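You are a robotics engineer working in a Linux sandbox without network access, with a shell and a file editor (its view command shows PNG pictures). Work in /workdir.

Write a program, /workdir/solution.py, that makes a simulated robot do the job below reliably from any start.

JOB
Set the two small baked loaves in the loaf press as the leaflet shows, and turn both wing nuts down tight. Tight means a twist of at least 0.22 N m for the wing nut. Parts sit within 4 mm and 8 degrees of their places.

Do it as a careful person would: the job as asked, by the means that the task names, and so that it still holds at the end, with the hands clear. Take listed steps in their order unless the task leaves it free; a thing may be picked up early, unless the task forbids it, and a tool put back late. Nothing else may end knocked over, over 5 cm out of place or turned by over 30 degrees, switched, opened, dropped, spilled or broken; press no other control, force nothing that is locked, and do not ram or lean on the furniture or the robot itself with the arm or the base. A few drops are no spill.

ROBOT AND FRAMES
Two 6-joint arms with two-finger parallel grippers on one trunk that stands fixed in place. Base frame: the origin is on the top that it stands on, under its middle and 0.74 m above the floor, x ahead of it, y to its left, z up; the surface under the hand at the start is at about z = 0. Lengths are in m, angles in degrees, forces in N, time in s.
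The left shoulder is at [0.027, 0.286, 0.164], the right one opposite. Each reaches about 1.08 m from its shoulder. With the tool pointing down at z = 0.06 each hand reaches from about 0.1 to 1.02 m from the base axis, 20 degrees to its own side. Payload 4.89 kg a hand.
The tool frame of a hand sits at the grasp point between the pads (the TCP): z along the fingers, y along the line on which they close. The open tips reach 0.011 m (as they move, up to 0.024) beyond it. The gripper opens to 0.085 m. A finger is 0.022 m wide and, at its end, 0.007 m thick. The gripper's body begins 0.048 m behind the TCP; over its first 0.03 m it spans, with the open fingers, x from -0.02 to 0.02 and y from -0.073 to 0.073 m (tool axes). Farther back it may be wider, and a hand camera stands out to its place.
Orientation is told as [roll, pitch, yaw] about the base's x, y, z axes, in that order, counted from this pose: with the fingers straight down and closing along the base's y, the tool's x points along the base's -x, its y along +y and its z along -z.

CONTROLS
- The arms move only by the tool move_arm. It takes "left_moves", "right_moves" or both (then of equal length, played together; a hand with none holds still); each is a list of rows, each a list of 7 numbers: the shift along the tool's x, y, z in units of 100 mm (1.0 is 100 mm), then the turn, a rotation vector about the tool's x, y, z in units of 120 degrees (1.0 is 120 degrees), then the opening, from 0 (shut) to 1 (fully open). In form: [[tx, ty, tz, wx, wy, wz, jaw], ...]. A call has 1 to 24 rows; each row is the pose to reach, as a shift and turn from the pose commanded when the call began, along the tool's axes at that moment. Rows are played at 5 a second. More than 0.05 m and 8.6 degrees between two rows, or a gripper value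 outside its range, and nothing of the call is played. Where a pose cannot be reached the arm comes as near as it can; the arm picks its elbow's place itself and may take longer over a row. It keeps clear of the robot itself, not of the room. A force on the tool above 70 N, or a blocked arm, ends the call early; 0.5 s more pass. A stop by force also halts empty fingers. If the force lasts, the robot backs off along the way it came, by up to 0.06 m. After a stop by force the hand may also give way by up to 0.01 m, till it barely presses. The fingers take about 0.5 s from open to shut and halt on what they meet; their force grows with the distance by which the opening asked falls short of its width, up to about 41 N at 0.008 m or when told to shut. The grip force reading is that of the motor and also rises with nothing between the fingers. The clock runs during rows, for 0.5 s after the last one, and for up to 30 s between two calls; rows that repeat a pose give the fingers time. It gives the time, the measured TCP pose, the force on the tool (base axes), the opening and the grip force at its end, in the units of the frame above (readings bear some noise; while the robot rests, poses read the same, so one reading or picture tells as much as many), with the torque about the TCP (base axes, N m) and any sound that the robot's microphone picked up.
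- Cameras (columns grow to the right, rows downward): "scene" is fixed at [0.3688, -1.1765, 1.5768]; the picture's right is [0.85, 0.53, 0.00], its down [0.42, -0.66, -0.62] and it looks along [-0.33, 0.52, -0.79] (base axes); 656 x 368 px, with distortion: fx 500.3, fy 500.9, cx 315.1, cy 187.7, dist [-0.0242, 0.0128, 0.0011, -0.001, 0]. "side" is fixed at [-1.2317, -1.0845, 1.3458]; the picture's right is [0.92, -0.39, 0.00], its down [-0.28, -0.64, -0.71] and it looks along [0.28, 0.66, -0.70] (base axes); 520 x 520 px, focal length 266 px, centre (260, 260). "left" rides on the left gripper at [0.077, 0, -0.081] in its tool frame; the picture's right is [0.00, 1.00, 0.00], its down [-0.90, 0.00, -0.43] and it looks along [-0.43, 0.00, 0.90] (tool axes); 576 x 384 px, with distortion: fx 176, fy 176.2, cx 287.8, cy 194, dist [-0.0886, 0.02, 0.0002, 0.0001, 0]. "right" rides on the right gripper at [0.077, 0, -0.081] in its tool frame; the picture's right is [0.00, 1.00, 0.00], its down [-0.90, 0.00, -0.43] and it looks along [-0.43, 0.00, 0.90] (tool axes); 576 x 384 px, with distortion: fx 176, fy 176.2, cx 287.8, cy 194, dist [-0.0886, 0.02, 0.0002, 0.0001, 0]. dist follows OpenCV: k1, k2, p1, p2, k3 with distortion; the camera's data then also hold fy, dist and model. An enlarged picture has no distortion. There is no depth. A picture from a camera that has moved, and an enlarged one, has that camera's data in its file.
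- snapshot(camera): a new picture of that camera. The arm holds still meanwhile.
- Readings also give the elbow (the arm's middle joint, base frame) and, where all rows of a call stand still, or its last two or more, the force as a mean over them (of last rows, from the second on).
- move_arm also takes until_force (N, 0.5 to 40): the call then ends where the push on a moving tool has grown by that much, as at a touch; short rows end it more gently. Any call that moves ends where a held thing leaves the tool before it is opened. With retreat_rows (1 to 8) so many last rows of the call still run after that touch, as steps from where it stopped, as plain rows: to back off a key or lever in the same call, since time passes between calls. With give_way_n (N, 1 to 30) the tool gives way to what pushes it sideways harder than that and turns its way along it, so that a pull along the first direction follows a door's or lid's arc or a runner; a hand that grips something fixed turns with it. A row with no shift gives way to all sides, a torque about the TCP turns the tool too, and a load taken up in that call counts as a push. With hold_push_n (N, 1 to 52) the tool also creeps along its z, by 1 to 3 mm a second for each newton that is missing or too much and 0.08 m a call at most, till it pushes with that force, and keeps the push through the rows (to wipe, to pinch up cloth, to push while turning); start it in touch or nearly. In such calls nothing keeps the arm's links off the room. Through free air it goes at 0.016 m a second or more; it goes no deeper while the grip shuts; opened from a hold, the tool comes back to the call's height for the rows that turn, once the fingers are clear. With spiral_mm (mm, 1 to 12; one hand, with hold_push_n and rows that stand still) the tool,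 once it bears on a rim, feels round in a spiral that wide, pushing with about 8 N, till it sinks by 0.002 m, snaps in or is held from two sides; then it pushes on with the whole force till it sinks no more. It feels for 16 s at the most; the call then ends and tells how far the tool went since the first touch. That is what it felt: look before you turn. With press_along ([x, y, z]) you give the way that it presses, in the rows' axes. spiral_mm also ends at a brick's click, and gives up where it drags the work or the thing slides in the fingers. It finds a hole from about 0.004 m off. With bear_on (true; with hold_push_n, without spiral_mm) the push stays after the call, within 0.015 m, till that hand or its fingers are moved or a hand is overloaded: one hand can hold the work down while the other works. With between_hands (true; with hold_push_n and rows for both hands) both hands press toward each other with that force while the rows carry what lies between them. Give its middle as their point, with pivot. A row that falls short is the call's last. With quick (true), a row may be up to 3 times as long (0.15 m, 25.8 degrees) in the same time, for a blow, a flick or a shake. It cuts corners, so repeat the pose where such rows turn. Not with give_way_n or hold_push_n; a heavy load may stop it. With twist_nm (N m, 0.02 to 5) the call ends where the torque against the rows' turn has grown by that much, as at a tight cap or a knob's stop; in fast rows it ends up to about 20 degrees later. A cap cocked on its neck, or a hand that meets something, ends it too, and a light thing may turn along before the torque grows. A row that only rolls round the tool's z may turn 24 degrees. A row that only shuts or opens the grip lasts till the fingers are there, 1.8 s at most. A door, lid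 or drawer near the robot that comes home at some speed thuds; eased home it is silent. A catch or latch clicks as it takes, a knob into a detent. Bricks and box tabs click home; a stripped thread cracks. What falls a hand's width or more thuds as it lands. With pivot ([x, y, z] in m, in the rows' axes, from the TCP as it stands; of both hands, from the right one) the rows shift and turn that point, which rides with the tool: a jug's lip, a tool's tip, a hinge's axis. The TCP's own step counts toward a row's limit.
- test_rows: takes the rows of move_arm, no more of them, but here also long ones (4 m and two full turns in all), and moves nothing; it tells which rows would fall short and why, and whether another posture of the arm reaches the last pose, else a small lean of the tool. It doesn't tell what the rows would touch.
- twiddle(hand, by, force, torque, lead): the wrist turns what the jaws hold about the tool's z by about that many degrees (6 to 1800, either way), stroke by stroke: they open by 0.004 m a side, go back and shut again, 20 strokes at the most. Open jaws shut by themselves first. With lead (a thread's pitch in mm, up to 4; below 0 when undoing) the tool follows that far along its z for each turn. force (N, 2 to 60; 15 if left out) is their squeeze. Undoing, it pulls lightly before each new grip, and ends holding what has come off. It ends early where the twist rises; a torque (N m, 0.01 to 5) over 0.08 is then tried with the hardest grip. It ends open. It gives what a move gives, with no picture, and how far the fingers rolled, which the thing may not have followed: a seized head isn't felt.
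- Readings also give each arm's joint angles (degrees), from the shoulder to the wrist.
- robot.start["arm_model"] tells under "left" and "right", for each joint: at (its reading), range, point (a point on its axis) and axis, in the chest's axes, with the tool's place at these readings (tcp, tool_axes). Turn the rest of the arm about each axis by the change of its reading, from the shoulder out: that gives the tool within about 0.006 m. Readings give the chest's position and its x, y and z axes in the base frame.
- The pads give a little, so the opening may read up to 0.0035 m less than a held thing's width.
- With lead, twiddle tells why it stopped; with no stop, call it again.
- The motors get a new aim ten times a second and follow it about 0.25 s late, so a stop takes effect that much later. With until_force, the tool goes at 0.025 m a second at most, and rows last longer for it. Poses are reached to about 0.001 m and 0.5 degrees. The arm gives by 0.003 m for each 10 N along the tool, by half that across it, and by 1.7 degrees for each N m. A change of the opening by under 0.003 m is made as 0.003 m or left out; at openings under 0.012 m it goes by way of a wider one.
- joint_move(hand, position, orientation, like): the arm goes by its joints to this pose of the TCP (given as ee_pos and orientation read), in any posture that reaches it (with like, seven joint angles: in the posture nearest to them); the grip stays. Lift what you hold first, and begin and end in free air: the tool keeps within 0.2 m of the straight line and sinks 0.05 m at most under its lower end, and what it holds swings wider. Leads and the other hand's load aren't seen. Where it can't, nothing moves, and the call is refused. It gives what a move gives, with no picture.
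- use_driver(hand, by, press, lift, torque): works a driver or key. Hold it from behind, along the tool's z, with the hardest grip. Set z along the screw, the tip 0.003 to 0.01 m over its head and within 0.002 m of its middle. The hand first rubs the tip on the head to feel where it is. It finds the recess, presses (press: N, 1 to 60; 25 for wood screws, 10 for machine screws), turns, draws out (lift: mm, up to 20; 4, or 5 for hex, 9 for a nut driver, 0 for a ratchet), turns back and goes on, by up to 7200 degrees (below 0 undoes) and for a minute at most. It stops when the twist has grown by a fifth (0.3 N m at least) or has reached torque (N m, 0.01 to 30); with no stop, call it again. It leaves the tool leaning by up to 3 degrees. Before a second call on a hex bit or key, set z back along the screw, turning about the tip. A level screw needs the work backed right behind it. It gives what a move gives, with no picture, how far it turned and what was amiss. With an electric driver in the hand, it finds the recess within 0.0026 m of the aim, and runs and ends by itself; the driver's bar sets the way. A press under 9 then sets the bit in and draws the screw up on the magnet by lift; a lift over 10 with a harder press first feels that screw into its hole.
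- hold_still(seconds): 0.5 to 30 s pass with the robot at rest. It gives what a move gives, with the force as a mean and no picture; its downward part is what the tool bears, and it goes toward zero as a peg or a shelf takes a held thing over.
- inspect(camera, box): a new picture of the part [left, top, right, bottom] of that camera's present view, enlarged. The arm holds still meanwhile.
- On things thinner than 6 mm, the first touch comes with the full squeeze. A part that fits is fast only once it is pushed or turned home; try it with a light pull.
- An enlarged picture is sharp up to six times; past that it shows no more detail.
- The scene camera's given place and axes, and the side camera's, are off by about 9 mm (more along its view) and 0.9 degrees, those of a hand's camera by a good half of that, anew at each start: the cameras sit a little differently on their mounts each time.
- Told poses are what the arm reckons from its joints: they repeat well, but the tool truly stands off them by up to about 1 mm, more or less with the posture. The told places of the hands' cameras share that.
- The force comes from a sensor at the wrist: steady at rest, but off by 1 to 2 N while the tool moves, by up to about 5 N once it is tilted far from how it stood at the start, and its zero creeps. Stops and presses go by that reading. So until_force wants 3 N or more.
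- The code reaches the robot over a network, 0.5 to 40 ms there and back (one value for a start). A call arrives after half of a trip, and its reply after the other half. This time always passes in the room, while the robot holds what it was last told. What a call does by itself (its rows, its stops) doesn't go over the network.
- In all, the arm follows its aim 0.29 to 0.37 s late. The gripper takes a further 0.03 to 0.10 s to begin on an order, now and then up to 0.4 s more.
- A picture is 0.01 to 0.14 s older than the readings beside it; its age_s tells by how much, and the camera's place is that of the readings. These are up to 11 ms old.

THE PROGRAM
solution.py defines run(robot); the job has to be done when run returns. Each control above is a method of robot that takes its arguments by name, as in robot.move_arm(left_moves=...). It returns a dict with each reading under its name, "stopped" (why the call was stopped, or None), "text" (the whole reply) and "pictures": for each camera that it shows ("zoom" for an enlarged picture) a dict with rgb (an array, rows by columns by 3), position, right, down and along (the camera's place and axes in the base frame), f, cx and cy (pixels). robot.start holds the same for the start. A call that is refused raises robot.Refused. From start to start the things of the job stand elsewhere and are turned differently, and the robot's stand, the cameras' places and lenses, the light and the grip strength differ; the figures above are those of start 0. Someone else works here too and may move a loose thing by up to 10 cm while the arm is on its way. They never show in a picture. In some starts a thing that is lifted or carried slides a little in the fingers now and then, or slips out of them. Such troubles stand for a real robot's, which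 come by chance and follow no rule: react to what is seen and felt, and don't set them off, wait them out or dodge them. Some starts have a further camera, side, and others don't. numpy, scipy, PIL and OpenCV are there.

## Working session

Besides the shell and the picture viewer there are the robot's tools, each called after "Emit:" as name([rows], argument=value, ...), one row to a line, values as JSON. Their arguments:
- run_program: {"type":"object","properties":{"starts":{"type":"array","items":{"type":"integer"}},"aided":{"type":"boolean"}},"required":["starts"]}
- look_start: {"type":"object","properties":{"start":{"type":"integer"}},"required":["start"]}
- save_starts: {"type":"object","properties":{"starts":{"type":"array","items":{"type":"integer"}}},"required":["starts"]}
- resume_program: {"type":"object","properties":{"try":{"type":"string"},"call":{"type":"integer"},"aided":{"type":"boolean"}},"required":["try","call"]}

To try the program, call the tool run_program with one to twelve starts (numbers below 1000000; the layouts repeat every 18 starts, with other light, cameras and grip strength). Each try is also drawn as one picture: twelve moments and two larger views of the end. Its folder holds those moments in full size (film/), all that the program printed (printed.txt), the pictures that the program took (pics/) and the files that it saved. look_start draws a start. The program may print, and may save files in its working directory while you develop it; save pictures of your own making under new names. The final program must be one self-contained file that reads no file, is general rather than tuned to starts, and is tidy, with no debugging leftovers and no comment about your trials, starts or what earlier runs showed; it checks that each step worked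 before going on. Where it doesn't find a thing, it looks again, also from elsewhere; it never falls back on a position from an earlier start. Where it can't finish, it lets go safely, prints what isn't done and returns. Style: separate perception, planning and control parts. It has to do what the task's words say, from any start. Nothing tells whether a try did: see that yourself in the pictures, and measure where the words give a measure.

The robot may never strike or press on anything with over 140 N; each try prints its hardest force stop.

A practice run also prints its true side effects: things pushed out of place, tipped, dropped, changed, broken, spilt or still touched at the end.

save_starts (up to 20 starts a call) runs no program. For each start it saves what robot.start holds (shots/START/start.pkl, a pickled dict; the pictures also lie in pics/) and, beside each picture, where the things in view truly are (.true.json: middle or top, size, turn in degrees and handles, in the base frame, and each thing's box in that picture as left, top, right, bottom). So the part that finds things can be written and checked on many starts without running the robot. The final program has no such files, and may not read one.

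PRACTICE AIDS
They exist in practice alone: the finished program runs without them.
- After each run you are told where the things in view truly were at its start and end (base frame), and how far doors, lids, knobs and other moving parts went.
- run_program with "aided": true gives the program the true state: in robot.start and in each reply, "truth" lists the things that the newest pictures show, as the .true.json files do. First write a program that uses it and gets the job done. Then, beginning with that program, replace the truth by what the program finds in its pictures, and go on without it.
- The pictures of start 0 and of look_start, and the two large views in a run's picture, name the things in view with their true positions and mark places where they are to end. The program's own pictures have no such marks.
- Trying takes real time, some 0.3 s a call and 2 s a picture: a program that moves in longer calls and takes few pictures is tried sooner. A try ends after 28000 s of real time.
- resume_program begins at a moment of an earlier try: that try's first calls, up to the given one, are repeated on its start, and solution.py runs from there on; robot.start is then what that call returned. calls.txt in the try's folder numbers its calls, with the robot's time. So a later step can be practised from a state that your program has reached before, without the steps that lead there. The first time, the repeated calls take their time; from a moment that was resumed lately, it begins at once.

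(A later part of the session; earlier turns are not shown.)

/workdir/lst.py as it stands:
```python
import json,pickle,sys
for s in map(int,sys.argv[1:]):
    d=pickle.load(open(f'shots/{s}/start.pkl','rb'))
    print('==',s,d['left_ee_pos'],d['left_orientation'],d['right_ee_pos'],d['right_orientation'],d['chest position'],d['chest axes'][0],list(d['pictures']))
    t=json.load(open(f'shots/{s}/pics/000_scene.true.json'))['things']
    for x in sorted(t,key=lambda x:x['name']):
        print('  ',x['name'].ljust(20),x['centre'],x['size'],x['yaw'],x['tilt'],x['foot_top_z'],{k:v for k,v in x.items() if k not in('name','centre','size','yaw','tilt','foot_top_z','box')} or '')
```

View /tmp/m_left0.png

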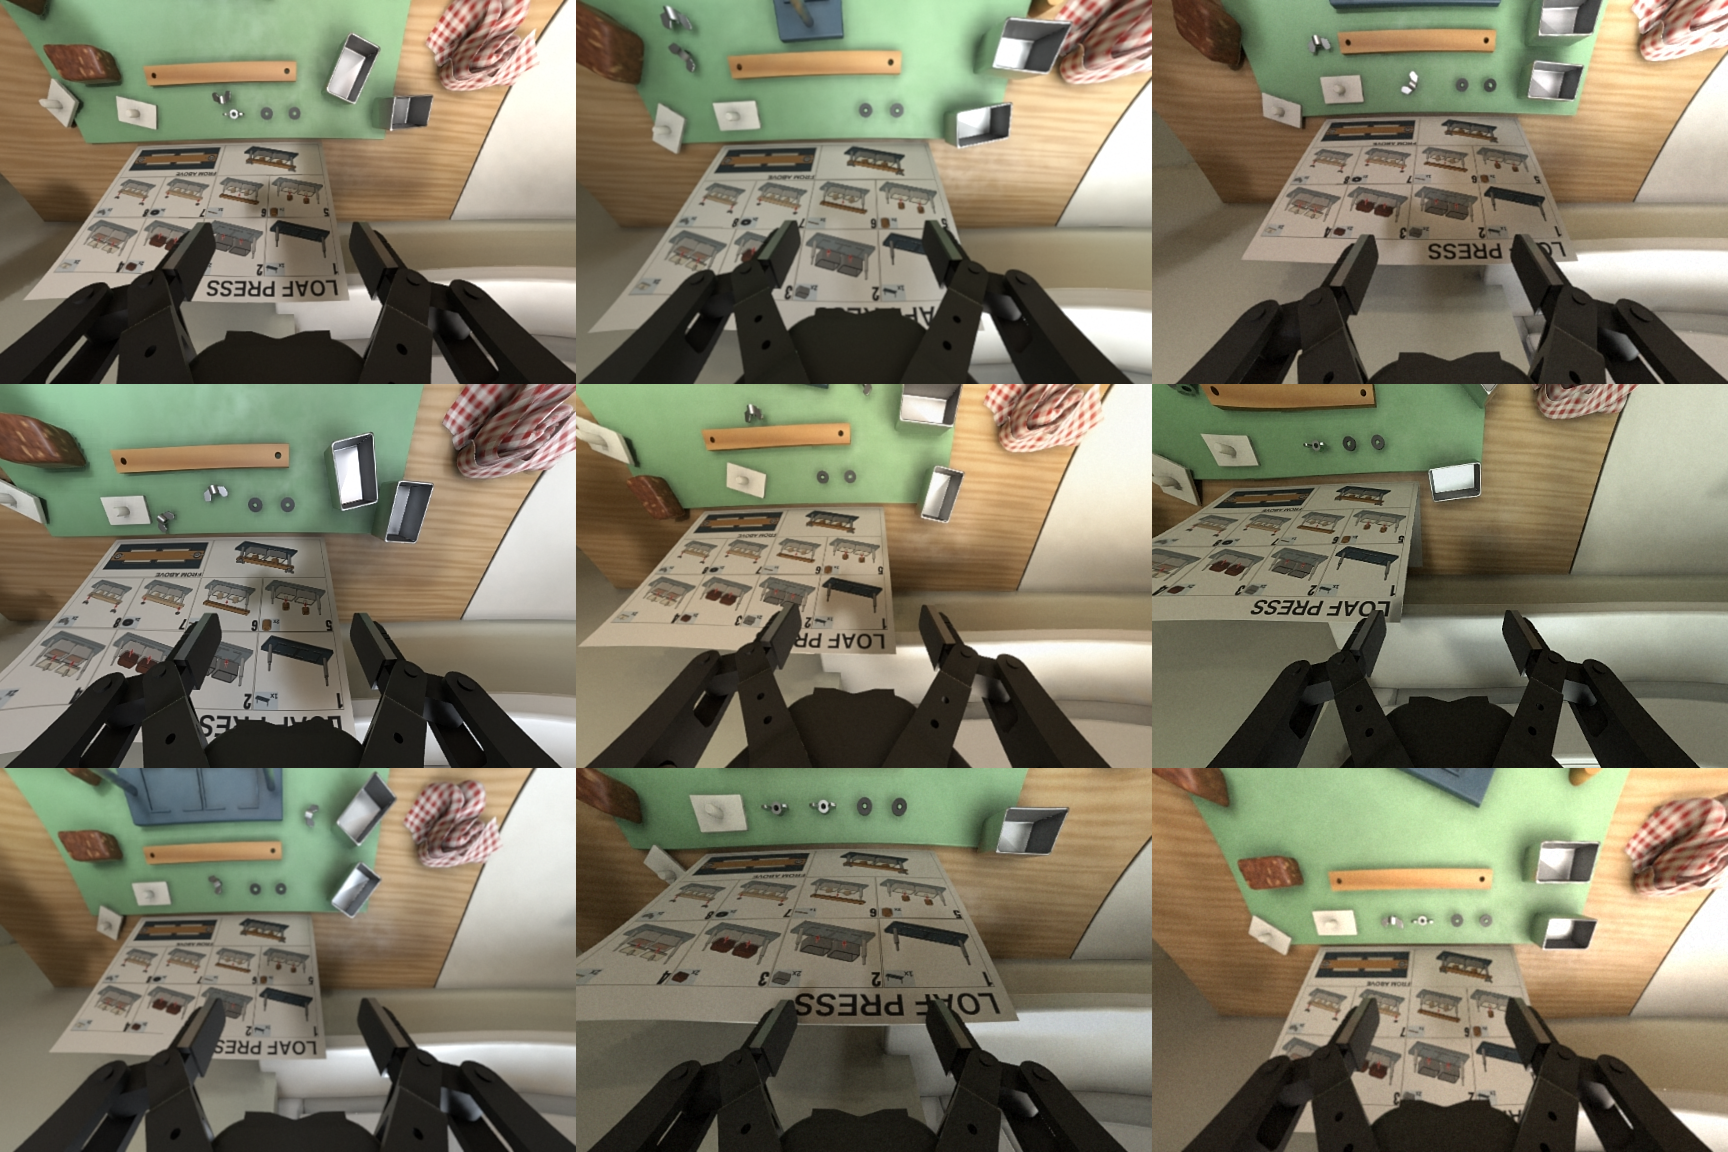

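```bash
cd /workdir; python3 lst.py 9 10 11 12 13 14 15 16 17 | sed 's/\[0.024, 0.024, 0.004\]//; s/\[0.042, 0.017, 0.021\]//; s/\[0.032, 0.032, 0.03\]//; s/\[0.082, 0.048, 0.04\]//; s/\[0.083, 0.049, 0.029\]//; s/\[0.092, 0.058, 0.054\]//; s/  */ /g'
```

```text
== 9 [0.6207, 0.1847, 0.3129] [0.0, 0.0, 0.0] [0.5505, -0.3215, 0.3533] [0.0, 0.1, 0.1] [-0.0002, 0.0001, 0.1639] [1.0, 0.0004, 0.0] ['scene', 'right', 'left', 'side']
 black washer [0.47, 0.185, 0.022] -90.0 0 [0.02, 0.024] 
 black washer [0.47, 0.13, 0.022] -90.0 0 [0.02, 0.024] 
 green board [0.365, 0.045, 0.013] [0.68, 0.31, 0.025] -90.0 0 [0.0, 0.025] 
 loaf press leaflet [0.629, 0.036, 0.133] [0.42, 0.193, 0.265] -90.0 0 [0.0, 0.265] 
 press bar [0.397, 0.045, 0.019] [0.284, 0.032, 0.014] -90.0 0 [0.012, 0.026] 
 press base [0.295, 0.045, 0.08] [0.29, 0.1, 0.137] -90.0 0 [0.012, 0.149] 
 press mould [0.466, 0.357, 0.039] 66.0 0 [0.012, 0.066] 
 press mould [0.339, 0.34, 0.039] -143.0 0 [0.012, 0.066] 
 pressing plate [0.47, -0.093, 0.027] 84.0 0 [0.012, 0.041] 
 pressing plate [0.527, -0.253, 0.025] 13.0 14 [0.0, 0.051] 
 small baked loaf [0.399, -0.228, 0.032] 80.0 0 [0.012, 0.052] 
 small baked loaf [0.18, -0.071, 0.02] 83.0 0 [0.0, 0.04] 
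 wing nut [0.47, 0.065, 0.023] -90.0 0 [0.012, 0.033] 
 wing nut [0.464, 0.009, 0.021] 85.0 90 [0.012, 0.029] 
 wooden spacer [0.218, 0.373, 0.027] 93.0 0 [0.012, 0.042] 
 wooden spacer [0.168, 0.274, 0.015] -102.0 90 [-0.006, 0.036] 
== 10 [0.637, 0.2178, 0.2829] [-0.2, 0.1, -0.3] [0.557, -0.3308, 0.2643] [0.0, 0.0, 0.1] [-0.0001, 0.0001, 0.1642] [1.0, 0.0004, 0.0] ['scene', 'right', 'left', 'side']
 black washer [0.47, 0.185, 0.022] -90.0 0 [0.02, 0.024] 
 black washer [0.47, 0.13, 0.022] -90.0 0 [0.02, 0.024] 
 green board [0.365, 0.045, 0.013] [0.68, 0.31, 0.025] -90.0 0 [0.0, 0.025] 
 loaf press leaflet [0.625, 0.045, 0.133] [0.42, 0.193, 0.265] -90.0 0 [0.0, 0.265] 
 press bar [0.397, 0.045, 0.019] [0.284, 0.032, 0.014] -90.0 0 [0.012, 0.026] 
 press base [0.295, 0.045, 0.08] [0.29, 0.1, 0.137] -90.0 0 [0.012, 0.149] 
 press mould [0.505, 0.373, 0.039] 114.0 0 [0.012, 0.066] 
 press mould [0.366, 0.316, 0.039] -139.0 0 [0.012, 0.066] 
 pressing plate [0.473, -0.11, 0.027] -90.0 0 [0.012, 0.041] 
 pressing plate [0.498, -0.246, 0.027] -128.0 0 [0.012, 0.041] 
 small baked loaf [0.373, -0.257, 0.032] 84.0 0 [0.012, 0.052] 
 small baked loaf [0.214, -0.165, 0.032] -63.0 0 [0.012, 0.052] 
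 wing nut [0.459, 0.047, 0.021] 163.0 90 [0.012, 0.029] 
 wing nut [0.454, -0.011, 0.021] -168.0 90 [0.012, 0.029] 
 wooden spacer [0.212, 0.367, 0.027] 84.0 0 [0.012, 0.042] 
 wooden spacer [0.233, 0.308, 0.027] 159.0 0 [0.012, 0.042] 
== 11 [0.5362, 0.3074, 0.3616] [0.0, 0.0, 0.0] [0.5358, -0.1674, 0.3259] [0.0, 0.0, 0.1] [0.0001, 0.0, 0.1639] [1.0, 0.0, 0.0] ['scene', 'right', 'left', 'side']
 black washer [0.42, 0.235, 0.022] -90.0 0 [0.02, 0.024] 
 black washer [0.42, 0.18, 0.022] -90.0 0 [0.02, 0.024] 
 loaf press leaflet [0.578, 0.101, 0.133] [0.42, 0.193, 0.265] -89.0 0 [0.0, 0.265] 
 press bar [0.347, 0.095, 0.019] [0.284, 0.032, 0.014] -90.0 0 [0.012, 0.026] 
 press base [0.245, 0.095, 0.08] [0.29, 0.1, 0.137] -90.0 0 [0.012, 0.149] 
 press mould [0.426, 0.385, 0.039] -143.0 0 [0.012, 0.066] 
 press mould [0.301, 0.377, 0.039] -71.0 0 [0.012, 0.066] 
 pressing plate [0.423, -0.06, 0.027] -90.0 0 [0.012, 0.041] 
 pressing plate [0.454, -0.199, 0.027] 104.0 0 [0.012, 0.041] 
 small baked loaf [0.334, -0.179, 0.032] 59.0 0 [0.012, 0.052] 
 small baked loaf [0.246, -0.111, 0.032] 74.0 0 [0.012, 0.052] 
 wing nut [0.405, 0.015, 0.021] 30.0 90 [0.012, 0.029] 
 wing nut [0.358, 0.286, 0.021] -114.0 90 [0.012, 0.029] 
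 wooden spacer [0.192, 0.277, 0.027] -43.0 0 [0.012, 0.042] 
 wooden spacer [0.187, 0.382, 0.027] -30.0 0 [0.012, 0.042] 
== 12 [0.5261, 0.1947, 0.3022] [0.0, 0.1, 0.0] [0.6479, -0.3153, 0.2627] [0.0, -0.1, 0.1] [0.0, -0.0, 0.164] [1.0, 0.0004, 0.0] ['scene', 'right', 'left', 'side']
 black washer [0.47, 0.185, 0.022] -90.0 0 [0.02, 0.024] 
 black washer [0.47, 0.13, 0.022] -90.0 0 [0.02, 0.024] 
 green board [0.365, 0.045, 0.013] [0.68, 0.31, 0.025] -90.0 0 [0.0, 0.025] 
 loaf press leaflet [0.625, 0.045, 0.133] [0.42, 0.193, 0.265] -90.0 0 [0.0, 0.265] 
 press bar [0.397, 0.045, 0.019] [0.284, 0.032, 0.014] -90.0 0 [0.012, 0.026] 
 press base [0.192, -0.024, 0.078] [0.29, 0.1, 0.137] 75.0 8 [-0.002, 0.158] 
 press mould [0.494, 0.353, 0.039] -128.0 0 [0.012, 0.066] 
 press mould [0.362, 0.272, 0.039] -55.0 0 [0.012, 0.066] 
 pressing plate [0.473, -0.11, 0.027] -90.0 0 [0.012, 0.041] 
 pressing plate [0.531, -0.259, 0.024] -177.0 14 [0.0, 0.049] 
 small baked loaf [0.416, -0.207, 0.032] -179.0 0 [0.012, 0.052] 
 small baked loaf [0.291, -0.282, 0.032] -67.0 0 [0.012, 0.052] 
 wing nut [0.489, 0.083, 0.021] 8.0 90 [0.012, 0.029] 
 wing nut [0.492, 0.025, 0.021] 49.0 90 [0.012, 0.029] 
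 wooden spacer [0.225, 0.335, 0.027] -25.0 0 [0.012, 0.042] 
 wooden spacer [0.249, 0.188, 0.027] 133.0 0 [0.012, 0.042] 
== 13 [0.4942, 0.2671, 0.3299] [0.0, -0.1, 0.0] [0.5578, -0.2312, 0.3227] [0.0, 0.0, 0.0] [-0.0, -0.0, 0.1641] [1.0, 0.0, 0.0] ['scene', 'right', 'left', 'side']
 black washer [0.47, 0.185, 0.022] -90.0 0 [0.02, 0.024] 
 black washer [0.47, 0.13, 0.022] -90.0 0 [0.02, 0.024] 
 green board [0.365, 0.045, 0.013] [0.68, 0.31, 0.025] -90.0 0 [0.0, 0.025] 
 loaf press leaflet [0.625, 0.045, 0.133] [0.42, 0.193, 0.265] -90.0 0 [0.0, 0.265] 
 press bar [0.397, 0.045, 0.019] [0.284, 0.032, 0.014] -90.0 0 [0.012, 0.026] 
 press base [0.182, 0.025, 0.077] [0.29, 0.1, 0.137] -62.0 5 [-0.001, 0.155] 
 press mould [0.478, 0.398, 0.036] -8.0 17 [0.0, 0.072] 
 press mould [0.37, 0.29, 0.039] -88.0 0 [0.012, 0.066] 
 pressing plate [0.473, -0.11, 0.027] -90.0 0 [0.012, 0.041] 
 pressing plate [0.473, -0.225, 0.027] -90.0 0 [0.012, 0.041] 
 small baked loaf [0.379, -0.215, 0.032] -49.0 0 [0.012, 0.052] 
 small baked loaf [0.248, -0.21, 0.032] -34.0 0 [0.012, 0.052] 
 wing nut [0.35, 0.216, 0.02] -2.0 90 [0.006, 0.034] 
 wing nut [0.471, 0.064, 0.02] 91.0 90 [0.006, 0.034] 
 wooden spacer [0.232, 0.222, 0.027] 140.0 0 [0.012, 0.042] 
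 wooden spacer [0.171, 0.302, 0.015] 97.0 90 [-0.006, 0.036] 
== 14 [0.5567, 0.0677, 0.2703] [0.0, 0.0, 0.0] [0.5755, -0.4314, 0.3659] [0.0, 0.1, 0.0] [0.0001, 0.0, 0.164] [1.0, 0.0, 0.0] ['scene', 'right', 'left', 'side']
 black washer [0.42, 0.135, 0.022] -90.0 0 [0.02, 0.024] 
 black washer [0.42, 0.08, 0.022] -90.0 0 [0.02, 0.024] 
 green board [0.315, -0.005, 0.013] [0.68, 0.31, 0.025] -90.0 0 [0.0, 0.025] 
 loaf press leaflet [0.58, -0.031, 0.133] [0.42, 0.193, 0.265] -90.0 0 [0.0, 0.265] 
 press bar [0.347, -0.005, 0.019] [0.284, 0.032, 0.014] -90.0 0 [0.012, 0.026] 
 press base [0.191, -0.112, 0.08] [0.29, 0.1, 0.137] -96.0 0 [0.012, 0.149] 
 press mould [0.415, 0.313, 0.039] 125.0 0 [0.012, 0.066] 
 press mould [0.317, 0.274, 0.039] 93.0 0 [0.012, 0.066] 
 pressing plate [0.423, -0.16, 0.027] -90.0 0 [0.012, 0.041] 
 pressing plate [0.403, -0.368, 0.023] -56.0 10 [0.0, 0.045] 
 small baked loaf [0.33, -0.245, 0.032] -87.0 0 [0.012, 0.052] 
 small baked loaf [0.237, -0.339, 0.032] -20.0 0 [0.012, 0.052] 
 wing nut [0.276, 0.106, 0.021] -112.0 90 [0.012, 0.029] 
 wing nut [0.302, -0.163, 0.021] -100.0 90 [0.012, 0.029] 
 wooden spacer [0.193, 0.181, 0.027] 111.0 0 [0.012, 0.042] 
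 wooden spacer [0.239, 0.313, 0.027] 8.0 0 [0.012, 0.042] 
== 15 [0.6024, 0.2157, 0.2936] [0.0, 0.0, 0.0] [0.4816, -0.2877, 0.3447] [0.0, 0.0, 0.0] [0.0001, 0.0002, 0.164] [1.0, 0.0, 0.0] ['scene', 'right', 'left', 'side']
 black washer [0.47, 0.185, 0.022] -90.0 0 [0.02, 0.024] 
 black washer [0.47, 0.13, 0.022] -90.0 0 [0.02, 0.024] 
 green board [0.365, 0.045, 0.013] [0.68, 0.31, 0.025] -90.0 0 [0.0, 0.025] 
 loaf press leaflet [0.626, 0.065, 0.133] [0.42, 0.193, 0.265] -90.0 0 [0.0, 0.265] 
 press bar [0.397, 0.045, 0.019] [0.284, 0.032, 0.014] -90.0 0 [0.012, 0.026] 
 press base [0.181, 0.026, 0.076] [0.29, 0.1, 0.137] -70.0 5 [-0.001, 0.153] 
 press mould [0.403, 0.4, 0.036] 173.0 16 [0.0, 0.072] 
 press mould [0.436, 0.28, 0.039] -150.0 0 [0.012, 0.066] 
 pressing plate [0.396, -0.151, 0.027] -8.0 0 [0.012, 0.041] 
 pressing plate [0.555, -0.279, 0.015] 81.0 0 [0.0, 0.029] 
 small baked loaf [0.385, -0.275, 0.032] 71.0 0 [0.012, 0.052] 
 small baked loaf [0.193, -0.227, 0.029] 32.0 14 [-0.002, 0.059] 
 wing nut [0.327, 0.02, 0.021] -178.0 90 [0.012, 0.029] 
 wing nut [0.348, 0.127, 0.021] 86.0 90 [0.012, 0.029] 
 wooden spacer [0.184, 0.364, 0.015] -94.0 90 [-0.006, 0.036] 
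 wooden spacer [0.28, 0.252, 0.027] -142.0 0 [0.012, 0.042] 
== 16 [0.6172, 0.2356, 0.3327] [0.0, 0.0, 0.0] [0.4978, -0.2589, 0.318] [0.0, 0.0, 0.0] [-0.0, 0.0001, 0.1639] [1.0, 0.0, 0.0] ['scene', 'right', 'left', 'side']
 black washer [0.47, 0.185, 0.022] -90.0 0 [0.02, 0.024] 
 black washer [0.47, 0.13, 0.022] -90.0 0 [0.02, 0.024] 
 loaf press leaflet [0.625, 0.045, 0.133] [0.42, 0.193, 0.265] -90.0 0 [0.0, 0.265] 
 press bar [0.397, 0.045, 0.019] [0.284, 0.032, 0.014] -90.0 0 [0.012, 0.026] 
 press base [0.225, 0.046, 0.08] [0.29, 0.1, 0.137] -114.0 0 [0.012, 0.149] 
 press mould [0.487, 0.347, 0.039] -88.0 0 [0.012, 0.066] 
 press mould [0.361, 0.359, 0.039] -165.0 0 [0.012, 0.066] 
 pressing plate [0.473, -0.11, 0.027] -90.0 0 [0.012, 0.041] 
 pressing plate [0.545, -0.296, 0.021] 45.0 18 [0.0, 0.043] 
 small baked loaf [0.38, -0.195, 0.032] -87.0 0 [0.012, 0.052] 
 small baked loaf [0.223, -0.234, 0.032] -55.0 0 [0.012, 0.052] 
 wing nut [0.479, 0.078, 0.021] 83.0 90 [0.012, 0.029] 
 wing nut [0.47, -0.011, 0.023] -90.0 0 [0.012, 0.033] 
 wooden spacer [0.221, 0.275, 0.027] 51.0 0 [0.012, 0.042] 
 wooden spacer [0.194, 0.366, 0.015] 21.0 0 [0.0, 0.03] 
== 17 [0.5296, 0.1853, 0.3495] [0.0, 0.0, 0.0] [0.5957, -0.3907, 0.3118] [-0.1, 0.0, 0.1] [-0.0, -0.0, 0.1641] [1.0, 0.0004, 0.0] ['scene', 'right', 'left', 'side']
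 black washer [0.462, 0.176, 0.022] -89.0 0 [0.02, 0.024] 
 black washer [0.463, 0.121, 0.022] -89.0 0 [0.02, 0.024] 
 green board [0.359, 0.034, 0.013] [0.68, 0.31, 0.025] -89.0 0 [0.0, 0.025] 
 loaf press leaflet [0.629, 0.024, 0.133] [0.42, 0.193, 0.265] -90.0 0 [0.0, 0.265] 
 press bar [0.391, 0.035, 0.019] [0.284, 0.032, 0.014] -89.0 0 [0.012, 0.026] 
 press base [0.269, -0.06, 0.08] [0.29, 0.1, 0.137] -96.0 0 [0.012, 0.149] 
 press mould [0.486, 0.364, 0.039] 171.0 0 [0.012, 0.066] 
 press mould [0.36, 0.279, 0.039] -87.0 0 [0.012, 0.066] 
 pressing plate [0.465, -0.103, 0.027] -58.0 0 [0.012, 0.041] 
 pressing plate [0.427, -0.3, 0.027] -21.0 0 [0.012, 0.041] 
 small baked loaf [0.378, -0.206, 0.032] -86.0 0 [0.012, 0.052] 
 small baked loaf [0.299, -0.285, 0.032] -71.0 0 [0.012, 0.052] 
 wing nut [0.352, 0.2, 0.021] -173.0 90 [0.012, 0.029] 
 wing nut [0.458, 0.07, 0.021] -123.0 90 [0.012, 0.029] 
 wooden spacer [0.27, 0.204, 0.027] -115.0 0 [0.012, 0.042] 
 wooden spacer [0.29, 0.371, 0.027] 70.0 0 [0.012, 0.042] 
```

View /tmp/m_scene0.png

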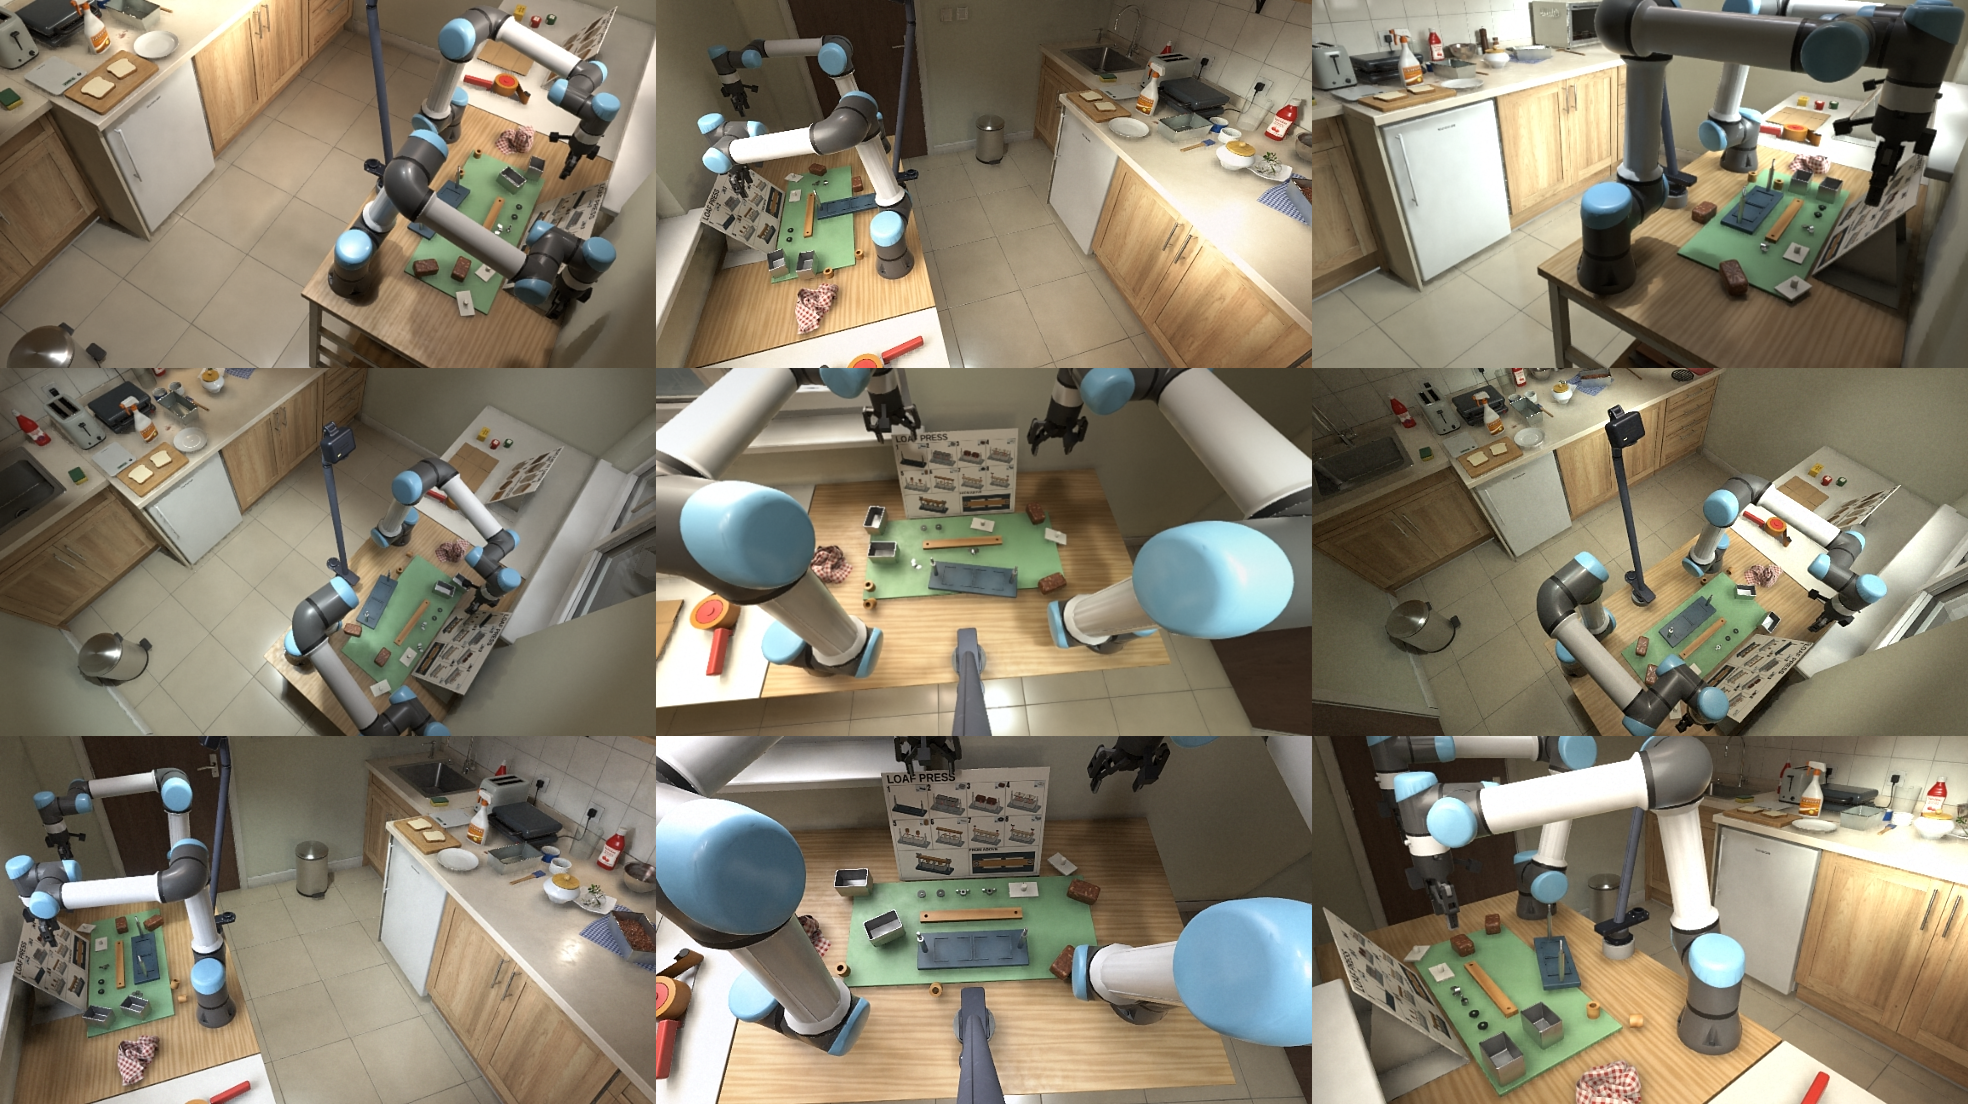

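```bash
mkdir -p /workdir/dev; cd /workdir; cat > dev/xlib.py <<'E'
import numpy as np, time, pickle
from scipy.spatial.transform import Rotation as Rot
from PIL import Image
R0=np.diag([-1.,1,-1])
def rpy2R(o): return Rot.from_euler('xyz',o,degrees=True).as_matrix()@R0
def R2rpy(R): return Rot.from_matrix(R@R0).as_euler('xyz',degrees=True)
class X:
    def __init__(s,robot):
        s.r=robot; s.last=robot.start
        s.jaw={h:min(1,s.last[h+'_finger_gap']/0.085) for h in('left','right')}
    def pose(s,h): return np.array(s.last[h+'_ee_pos']),rpy2R(s.last[h+'_orientation'])
    def go(s,h,p,o,jaw=None,step=0.045,rstep=8,**kw):
        p=np.array(p,float); R=rpy2R(o) if np.shape(o)==(3,) else o
        if jaw is not None: s.jaw[h]=jaw
        while True:
            p0,Rc=s.pose(h)
            d=Rc.T@(p-p0); w=Rot.from_matrix(Rc.T@R).as_rotvec(degrees=True)
            n=max(1,int(np.ceil(max(np.linalg.norm(d)/step,np.linalg.norm(w)/rstep))))
            rows=[[*(d*k/n*10),*(w*k/n/120),s.jaw[h]] for k in range(1,min(n,24)+1)]
            t=time.time()
            s.last=s.r.move_arm(**{h+'_moves':[[float(v) for v in r] for r in rows]},**kw)
            print('go',h,np.round(p,4),'->',s.last[h+'_ee_pos'],s.last[h+'_orientation'],s.last['stopped'],'F',s.last[h+'_contact_force'],'gap',s.last[h+'_finger_gap'],'t',s.last['t'],list(s.last.get('pictures',{})),round(time.time()-t,2))
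            if n<=24 or s.last['stopped']: return s.last
E
cat > dev/e1.py <<'E'
def run(robot):
    x=X(robot)
    print(robot.start.get('truth'))
    r=x.go('left',[0.45,0.045,0.33],[0,-25,0])
    print(r['text'])
    r=robot.snapshot(camera='left'); print(r['text'],list(r['pictures']))
    t=time.time()
    r=robot.inspect(camera='left',box=[130,0,450,240]); print(r['text'],time.time()-t)
    print({k:(v if k!='rgb' else v.shape) for k,v in r['pictures']['zoom'].items()})
    x.go('left',[0.50,0.045,0.30],[0,-22,0])
    for b in ([100,20,290,160],[280,20,470,160],[100,140,290,280],[280,140,470,280]):
        r=robot.inspect(camera='left',box=b)
        print({k:(v if k!='rgb' else v.shape) for k,v in r['pictures']['zoom'].items()})
    x.go('left',[0.33,0.045,0.33],[0,20,0])
    r=robot.inspect(camera='left',box=[0,0,576,384])
    print({k:(v if k!='rgb' else v.shape) for k,v in r['pictures']['zoom'].items()})
    print(r.get('truth'))
E
cat dev/xlib.py dev/e1.py > solution.py
```

```text
(no output)
```

Emit:
run_program(starts=[10], aided=true)

```text
start 10: the program ran to its end; ended at 5 s after 10 calls; force stops 0; side effects: none; picture: runs/002_start10/film.png
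truly, at the start (base frame, m): press base middle [0.295, 0.045, 0.08], turned -90.0 degrees; press bar middle [0.397, 0.045, 0.019], turned -90.0 degrees; press mould middle [0.505, 0.373, 0.039], turned 114.0 degrees; small baked loaf middle [0.373, -0.257, 0.032], turned 84.0 degrees; pressing plate middle [0.473, -0.11, 0.027], turned -90.0 degrees; wooden spacer middle [0.212, 0.367, 0.027], turned 84.0 degrees; black washer middle [0.47, 0.185, 0.022], turned -90.0 degrees; press mould middle [0.366, 0.316, 0.039], turned -139.0 degrees; small baked loaf middle [0.214, -0.165, 0.032], turned -63.0 degrees; pressing plate middle [0.498, -0.246, 0.027], turned -128.0 degrees; wooden spacer middle [0.233, 0.308, 0.027], turned 159.0 degrees; black washer middle [0.47, 0.13, 0.022], turned -90.0 degrees; wing nut middle [0.459, 0.047, 0.021], turned 163.0 degrees; wing nut middle [0.454, -0.011, 0.021], turned -168.0 degrees; loaf press leaflet middle [0.625, 0.045, 0.133], turned -90.0 degrees; green board middle [0.365, 0.045, 0.013], turned -90.0 degrees
truly, at the end (base frame, m): press base middle [0.295, 0.045, 0.08], turned -90.0 degrees; press bar middle [0.397, 0.045, 0.019], turned -90.0 degrees; press mould middle [0.505, 0.373, 0.039], turned 114.0 degrees; small baked loaf middle [0.373, -0.257, 0.032], turned 84.0 degrees; pressing plate middle [0.473, -0.11, 0.027], turned -90.0 degrees; wooden spacer middle [0.212, 0.367, 0.027], turned 84.0 degrees; black washer middle [0.47, 0.185, 0.022], turned -90.0 degrees; press mould middle [0.366, 0.316, 0.039], turned -139.0 degrees; small baked loaf middle [0.214, -0.165, 0.032], turned -63.0 degrees; pressing plate middle [0.498, -0.246, 0.027], turned -128.0 degrees; wooden spacer middle [0.233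, 0.308, 0.027], turned 159.0 degrees; black washer middle [0.47, 0.13, 0.022], turned -90.0 degrees; wing nut middle [0.459, 0.047, 0.021], turned 163.0 degrees; wing nut middle [0.454, -0.011, 0.021], turned -168.0 degrees; green board middle [0.365, 0.045, 0.013], turned -90.0 degrees; loaf press leaflet middle [0.625, 0.045, 0.133], turned -90.0 degrees
03,  1.0e+00,  9.0e-04]), 'down': array([0.9951, 0.0017, 0.0992]), 'along': array([ 0.0991,  0.0011, -0.9951]), 'f': 161.1, 'cx': 287.9, 'cy': 194.3, 'age_s': 0.039, 'rgb': (384, 576, 3)}
[{'name': 'press base', 'centre': [0.295, 0.045, 0.08], 'size': [0.29, 0.1, 0.137], 'yaw': -90.0, 'tilt': 0, 'foot_top_z': [0.012, 0.149]}, {'name': 'press bar', 'centre': [0.397, 0.045, 0.019], 'size': [0.284, 0.032, 0.014], 'yaw': -90.0, 'tilt': 0, 'foot_top_z': [0.012, 0.026]}, {'name': 'press mould', 'centre': [0.505, 0.373, 0.039], 'size': [0.092, 0.058, 0.054], 'yaw': 114.0, 'tilt': 0, 'foot_top_z': [0.012, 0.066]}, {'name': 'small baked loaf', 'centre': [0.373, -0.257, 0.032], 'size': [0.082, 0.048, 0.04], 'yaw': 84.0, 'tilt': 0, 'foot_top_z': [0.012, 0.052]}, {'name': 'pressing plate', 'centre': [0.473, -0.11, 0.027], 'size': [0.083, 0.049, 0.029], 'yaw': -90.0, 'tilt': 0, 'foot_top_z': [0.012, 0.041]}, {'name': 'wooden spacer', 'centre': [0.212, 0.367, 0.027], 'size': [0.032, 0.032, 0.03], 'yaw': 84.0, 'tilt': 0, 'foot_top_z': [0.012, 0.042]}, {'name': 'black washer', 'centre': [0.47, 0.185, 0.022], 'size': [0.024, 0.024, 0.004], 'yaw': -90.0, 'tilt': 0, 'foot_top_z': [0.02, 0.024]}, {'name': 'press mould', 'centre': [0.366, 0.316, 0.039], 'size': [0.092, 0.058, 0.054], 'yaw': -139.0, 'tilt': 0, 'foot_top_z': [0.012, 0.066]}, {'name': 'small baked loaf', 'centre': [0.214, -0.165, 0.032], 'size': [0.082, 0.048, 0.04], 'yaw':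 -63.0, 'tilt': 0, 'foot_top_z': [0.012, 0.052]}, {'name': 'pressing plate', 'centre': [0.498, -0.246, 0.027], 'size': [0.083, 0.049, 0.029], 'yaw': -128.0, 'tilt': 0, 'foot_top_z': [0.012, 0.041]}, {'name': 'wooden spacer', 'centre': [0.233, 0.308, 0.027], 'size': [0.032, 0.032, 0.03], 'yaw': 159.0, 'tilt': 0, 'foot_top_z': [0.012, 0.042]}, {'name': 'black washer', 'centre': [0.47, 0.13, 0.022], 'size': [0.024, 0.024, 0.004], 'yaw': -90.0, 'tilt': 0, 'foot_top_z': [0.02, 0.024]}, {'name': 'wing nut', 'centre': [0.459, 0.047, 0.021], 'size': [0.042, 0.017, 0.021], 'yaw': 163.0, 'tilt': 90, 'foot_top_z': [0.012, 0.029]}, {'name': 'wing nut', 'centre': [0.454, -0.011, 0.021], 'size': [0.042, 0.017, 0.021], 'yaw': -168.0, 'tilt': 90, 'foot_top_z': [0.012, 0.029]}, {'name': 'green board', 'centre': [0.365, 0.045, 0.013], 'size': [0.68, 0.31, 0.025], 'yaw': -90.0, 'tilt': 0, 'foot_top_z': [0.0, 0.025]}, {'name': 'loaf press leaflet', 'centre': [0.625, 0.045, 0.133], 'size': [0.42, 0.193, 0.265], 'yaw': -90.0, 'tilt': 0, 'foot_top_z': [0.0, 0.265]}]
```

```bash
cd /workdir/runs/002_start10; ls -R . | head -70; cat calls.txt; grep -v "^\[{" printed.txt | cut -c1-330 | head -70
```

```text
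.:
calls.txt
film
film.png
pics
printed.txt
solution.py

./film:
00_0s.png
01_0s.png
02_0s.png
03_0s.png
04_0s.png
05_0s.png
06_5s.png
07_5s.png
08_5s.png
09_5s.png
10_5s.png
11_5s.png

./pics:
000_left.json
000_left.png
000_right.json
000_right.png
000_scene.json
000_scene.png
000_side.json
000_side.png
002_left.json
002_left.png
003_zoom.json
003_zoom.png
005_zoom.json
005_zoom.png
006_zoom.json
006_zoom.png
007_zoom.json
007_zoom.png
008_zoom.json
008_zoom.png
010_zoom.json
010_zoom.png
1 1.9 s move_arm
2 1.9 s snapshot
3 1.9 s inspect
4 3.0 s move_arm
5 3.0 s inspect
6 3.1 s inspect
7 3.1 s inspect
8 3.1 s inspect
9 5.0 s move_arm
10 5.0 s inspect
go left [0.45  0.045 0.33 ] -> [0.4497, 0.0449, 0.3305] [0.0, -25.2, 0.0] None F [-1.2, 1.1, 0.3] gap 0.0853 t 1.9 [] 0.79
t: 1.9
left_ee_pos: [0.4497, 0.0449, 0.3305]
left_orientation: [0.0, -25.2, 0.0]
left_contact_force: [-1.2, 1.1, 0.3]
left_ft_torque: [-0.18, -0.11, -0.06]
left_finger_gap: 0.0853
left_grip_force: 0.0
left_joint angles: [36.1, -3.5, 0.0, 104.4, 121.7, 104.5, 33.4]
left_elbow: [0.035, 0.429, 0.588]
right_ee_pos: [0.557, -0.3307, 0.2642]
right_orientation: [0.0, 0.0, 0.1]
right_contact_force: [0.1, 0.0, -0.3]
right_ft_torque: [0.0, 0.02, 0.0]
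right_finger_gap: 0.0853
right_grip_force: 0.0
right_joint angles: [-5.2, 0.5, 0.0, 101.7, 102.2, 90.0, -5.3]
right_elbow: [0.064, -0.413, 0.5891]
left joints allow a turn about the tool's z of: [200.0, -140.0]
chest position: [-0.0001, 0.0001, 0.1642]
chest axes: [[1.0, 0.0, 0.0], [0.0, 1.0, 0.0], [0.0, 0.0, 1.0]]
taken ['left']
1.45 times; it has an f, cx and cy of its own 0.39414119720458984
{'position': array([0.3461, 0.0444, 0.3718]), 'right': array([-0.0015,  1.    , -0.0019]), 'down': array([0.6351, 0.0024, 0.7724]), 'along': array([ 7.724e-01, -1.000e-04, -6.351e-01]), 'f': 255.8, 'cx': 284.6, 'cy': 312.1, 'age_s': 0.025, 'rgb': (384, 576, 3)}
go left [0.5   0.045 0.3  ] -> [0.5003, 0.0448, 0.2998] [-0.1, -21.8, 0.0] None F [-0.6, 0.6, 0.9] gap 0.0853 t 3.0 [] 0.41
{'position': array([0.3995, 0.0445, 0.3474]), 'right': array([-0.0023,  1.    , -0.0025]), 'down': array([0.6794, 0.0034, 0.7338]), 'along': array([ 0.7338,  0.    , -0.6794]), 'f': 426.9, 'cx': 537.1, 'cy': 466.5, 'age_s': 0.044, 'rgb': (384, 576, 3)}
{'position': array([0.3996, 0.0446, 0.3472]), 'right': array([-0.0023,  1.    , -0.0025]), 'down': array([0.6793, 0.0034, 0.7339]), 'along': array([ 0.7339,  0.    , -0.6793]), 'f': 426.4, 'cx': 53.9, 'cy': 466.4, 'age_s': 0.04, 'rgb': (384, 576, 3)}
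{'position': array([0.3997, 0.0447, 0.3471]), 'right': array([-0.0023,  1.    , -0.0025]), 'down': array([0.6792, 0.0034, 0.734 ]), 'along': array([ 7.340e-01, -1.000e-04, -6.792e-01]), 'f': 439.7, 'cx': 543.5, 'cy': 147.7, 'age_s': 0.027, 'rgb': (384, 576, 3)}
{'position': array([0.3997, 0.0448, 0.3469]), 'right': array([-0.0022,  1.    , -0.0026]), 'down': array([0.6792, 0.0034, 0.734 ]), 'along': array([ 7.340e-01, -2.000e-04, -6.792e-01]), 'f': 441.0, 'cx': 47.1, 'cy': 147.7, 'age_s': 0.023, 'rgb': (384, 576, 3)}
go left [0.33  0.045 0.33 ] -> [0.3299, 0.0448, 0.3302] [0.2, 19.7, 0.1] None F [0.1, 0.1, -0.3] gap 0.0853 t 5.0 [] 0.83
{'position': array([0.286 , 0.0441, 0.4335]), 'right': array([-1.8e-03,  1.0e+00,  9.0e-04]), 'down': array([0.9951, 0.0017, 0.0992]), 'along': array([ 0.0991,  0.0011, -0.9951]), 'f': 161.1, 'cx': 287.9, 'cy': 194.3, 'age_s': 0.039, 'rgb': (384, 576, 3)}
```

```bash
cd /workdir/runs/002_start10/pics; python3 -c "
from PIL import Image
im=Image.new('RGB',(1152,768))
for i,n in enumerate((5,6,7,8)): im.paste(Image.open(f'{n:03d}_zoom.png').convert('RGB'),((i%2)*576,(i//2)*384))
im.rotate(180).resize((1728,1152),Image.LANCZOS).save('/tmp/a.png')
im=Image.new('RGB',(1152,768))
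for i,n in enumerate(('002_left','003_zoom','010_zoom')): im.paste(Image.open(f'{n}.png').convert('RGB'),((i%2)*576,(i//2)*384))
im.save('/tmp/b.png')
"; cat 005_zoom.json
```

```text
{"position": [0.3995, 0.0445, 0.3474], "right": [-0.0023, 1.0, -0.0025], "down": [0.6794, 0.0034, 0.7338], "along": [0.7338, 0.0, -0.6794], "f": 426.9, "cx": 537.1, "cy": 466.5, "age_s": 0.044}
```

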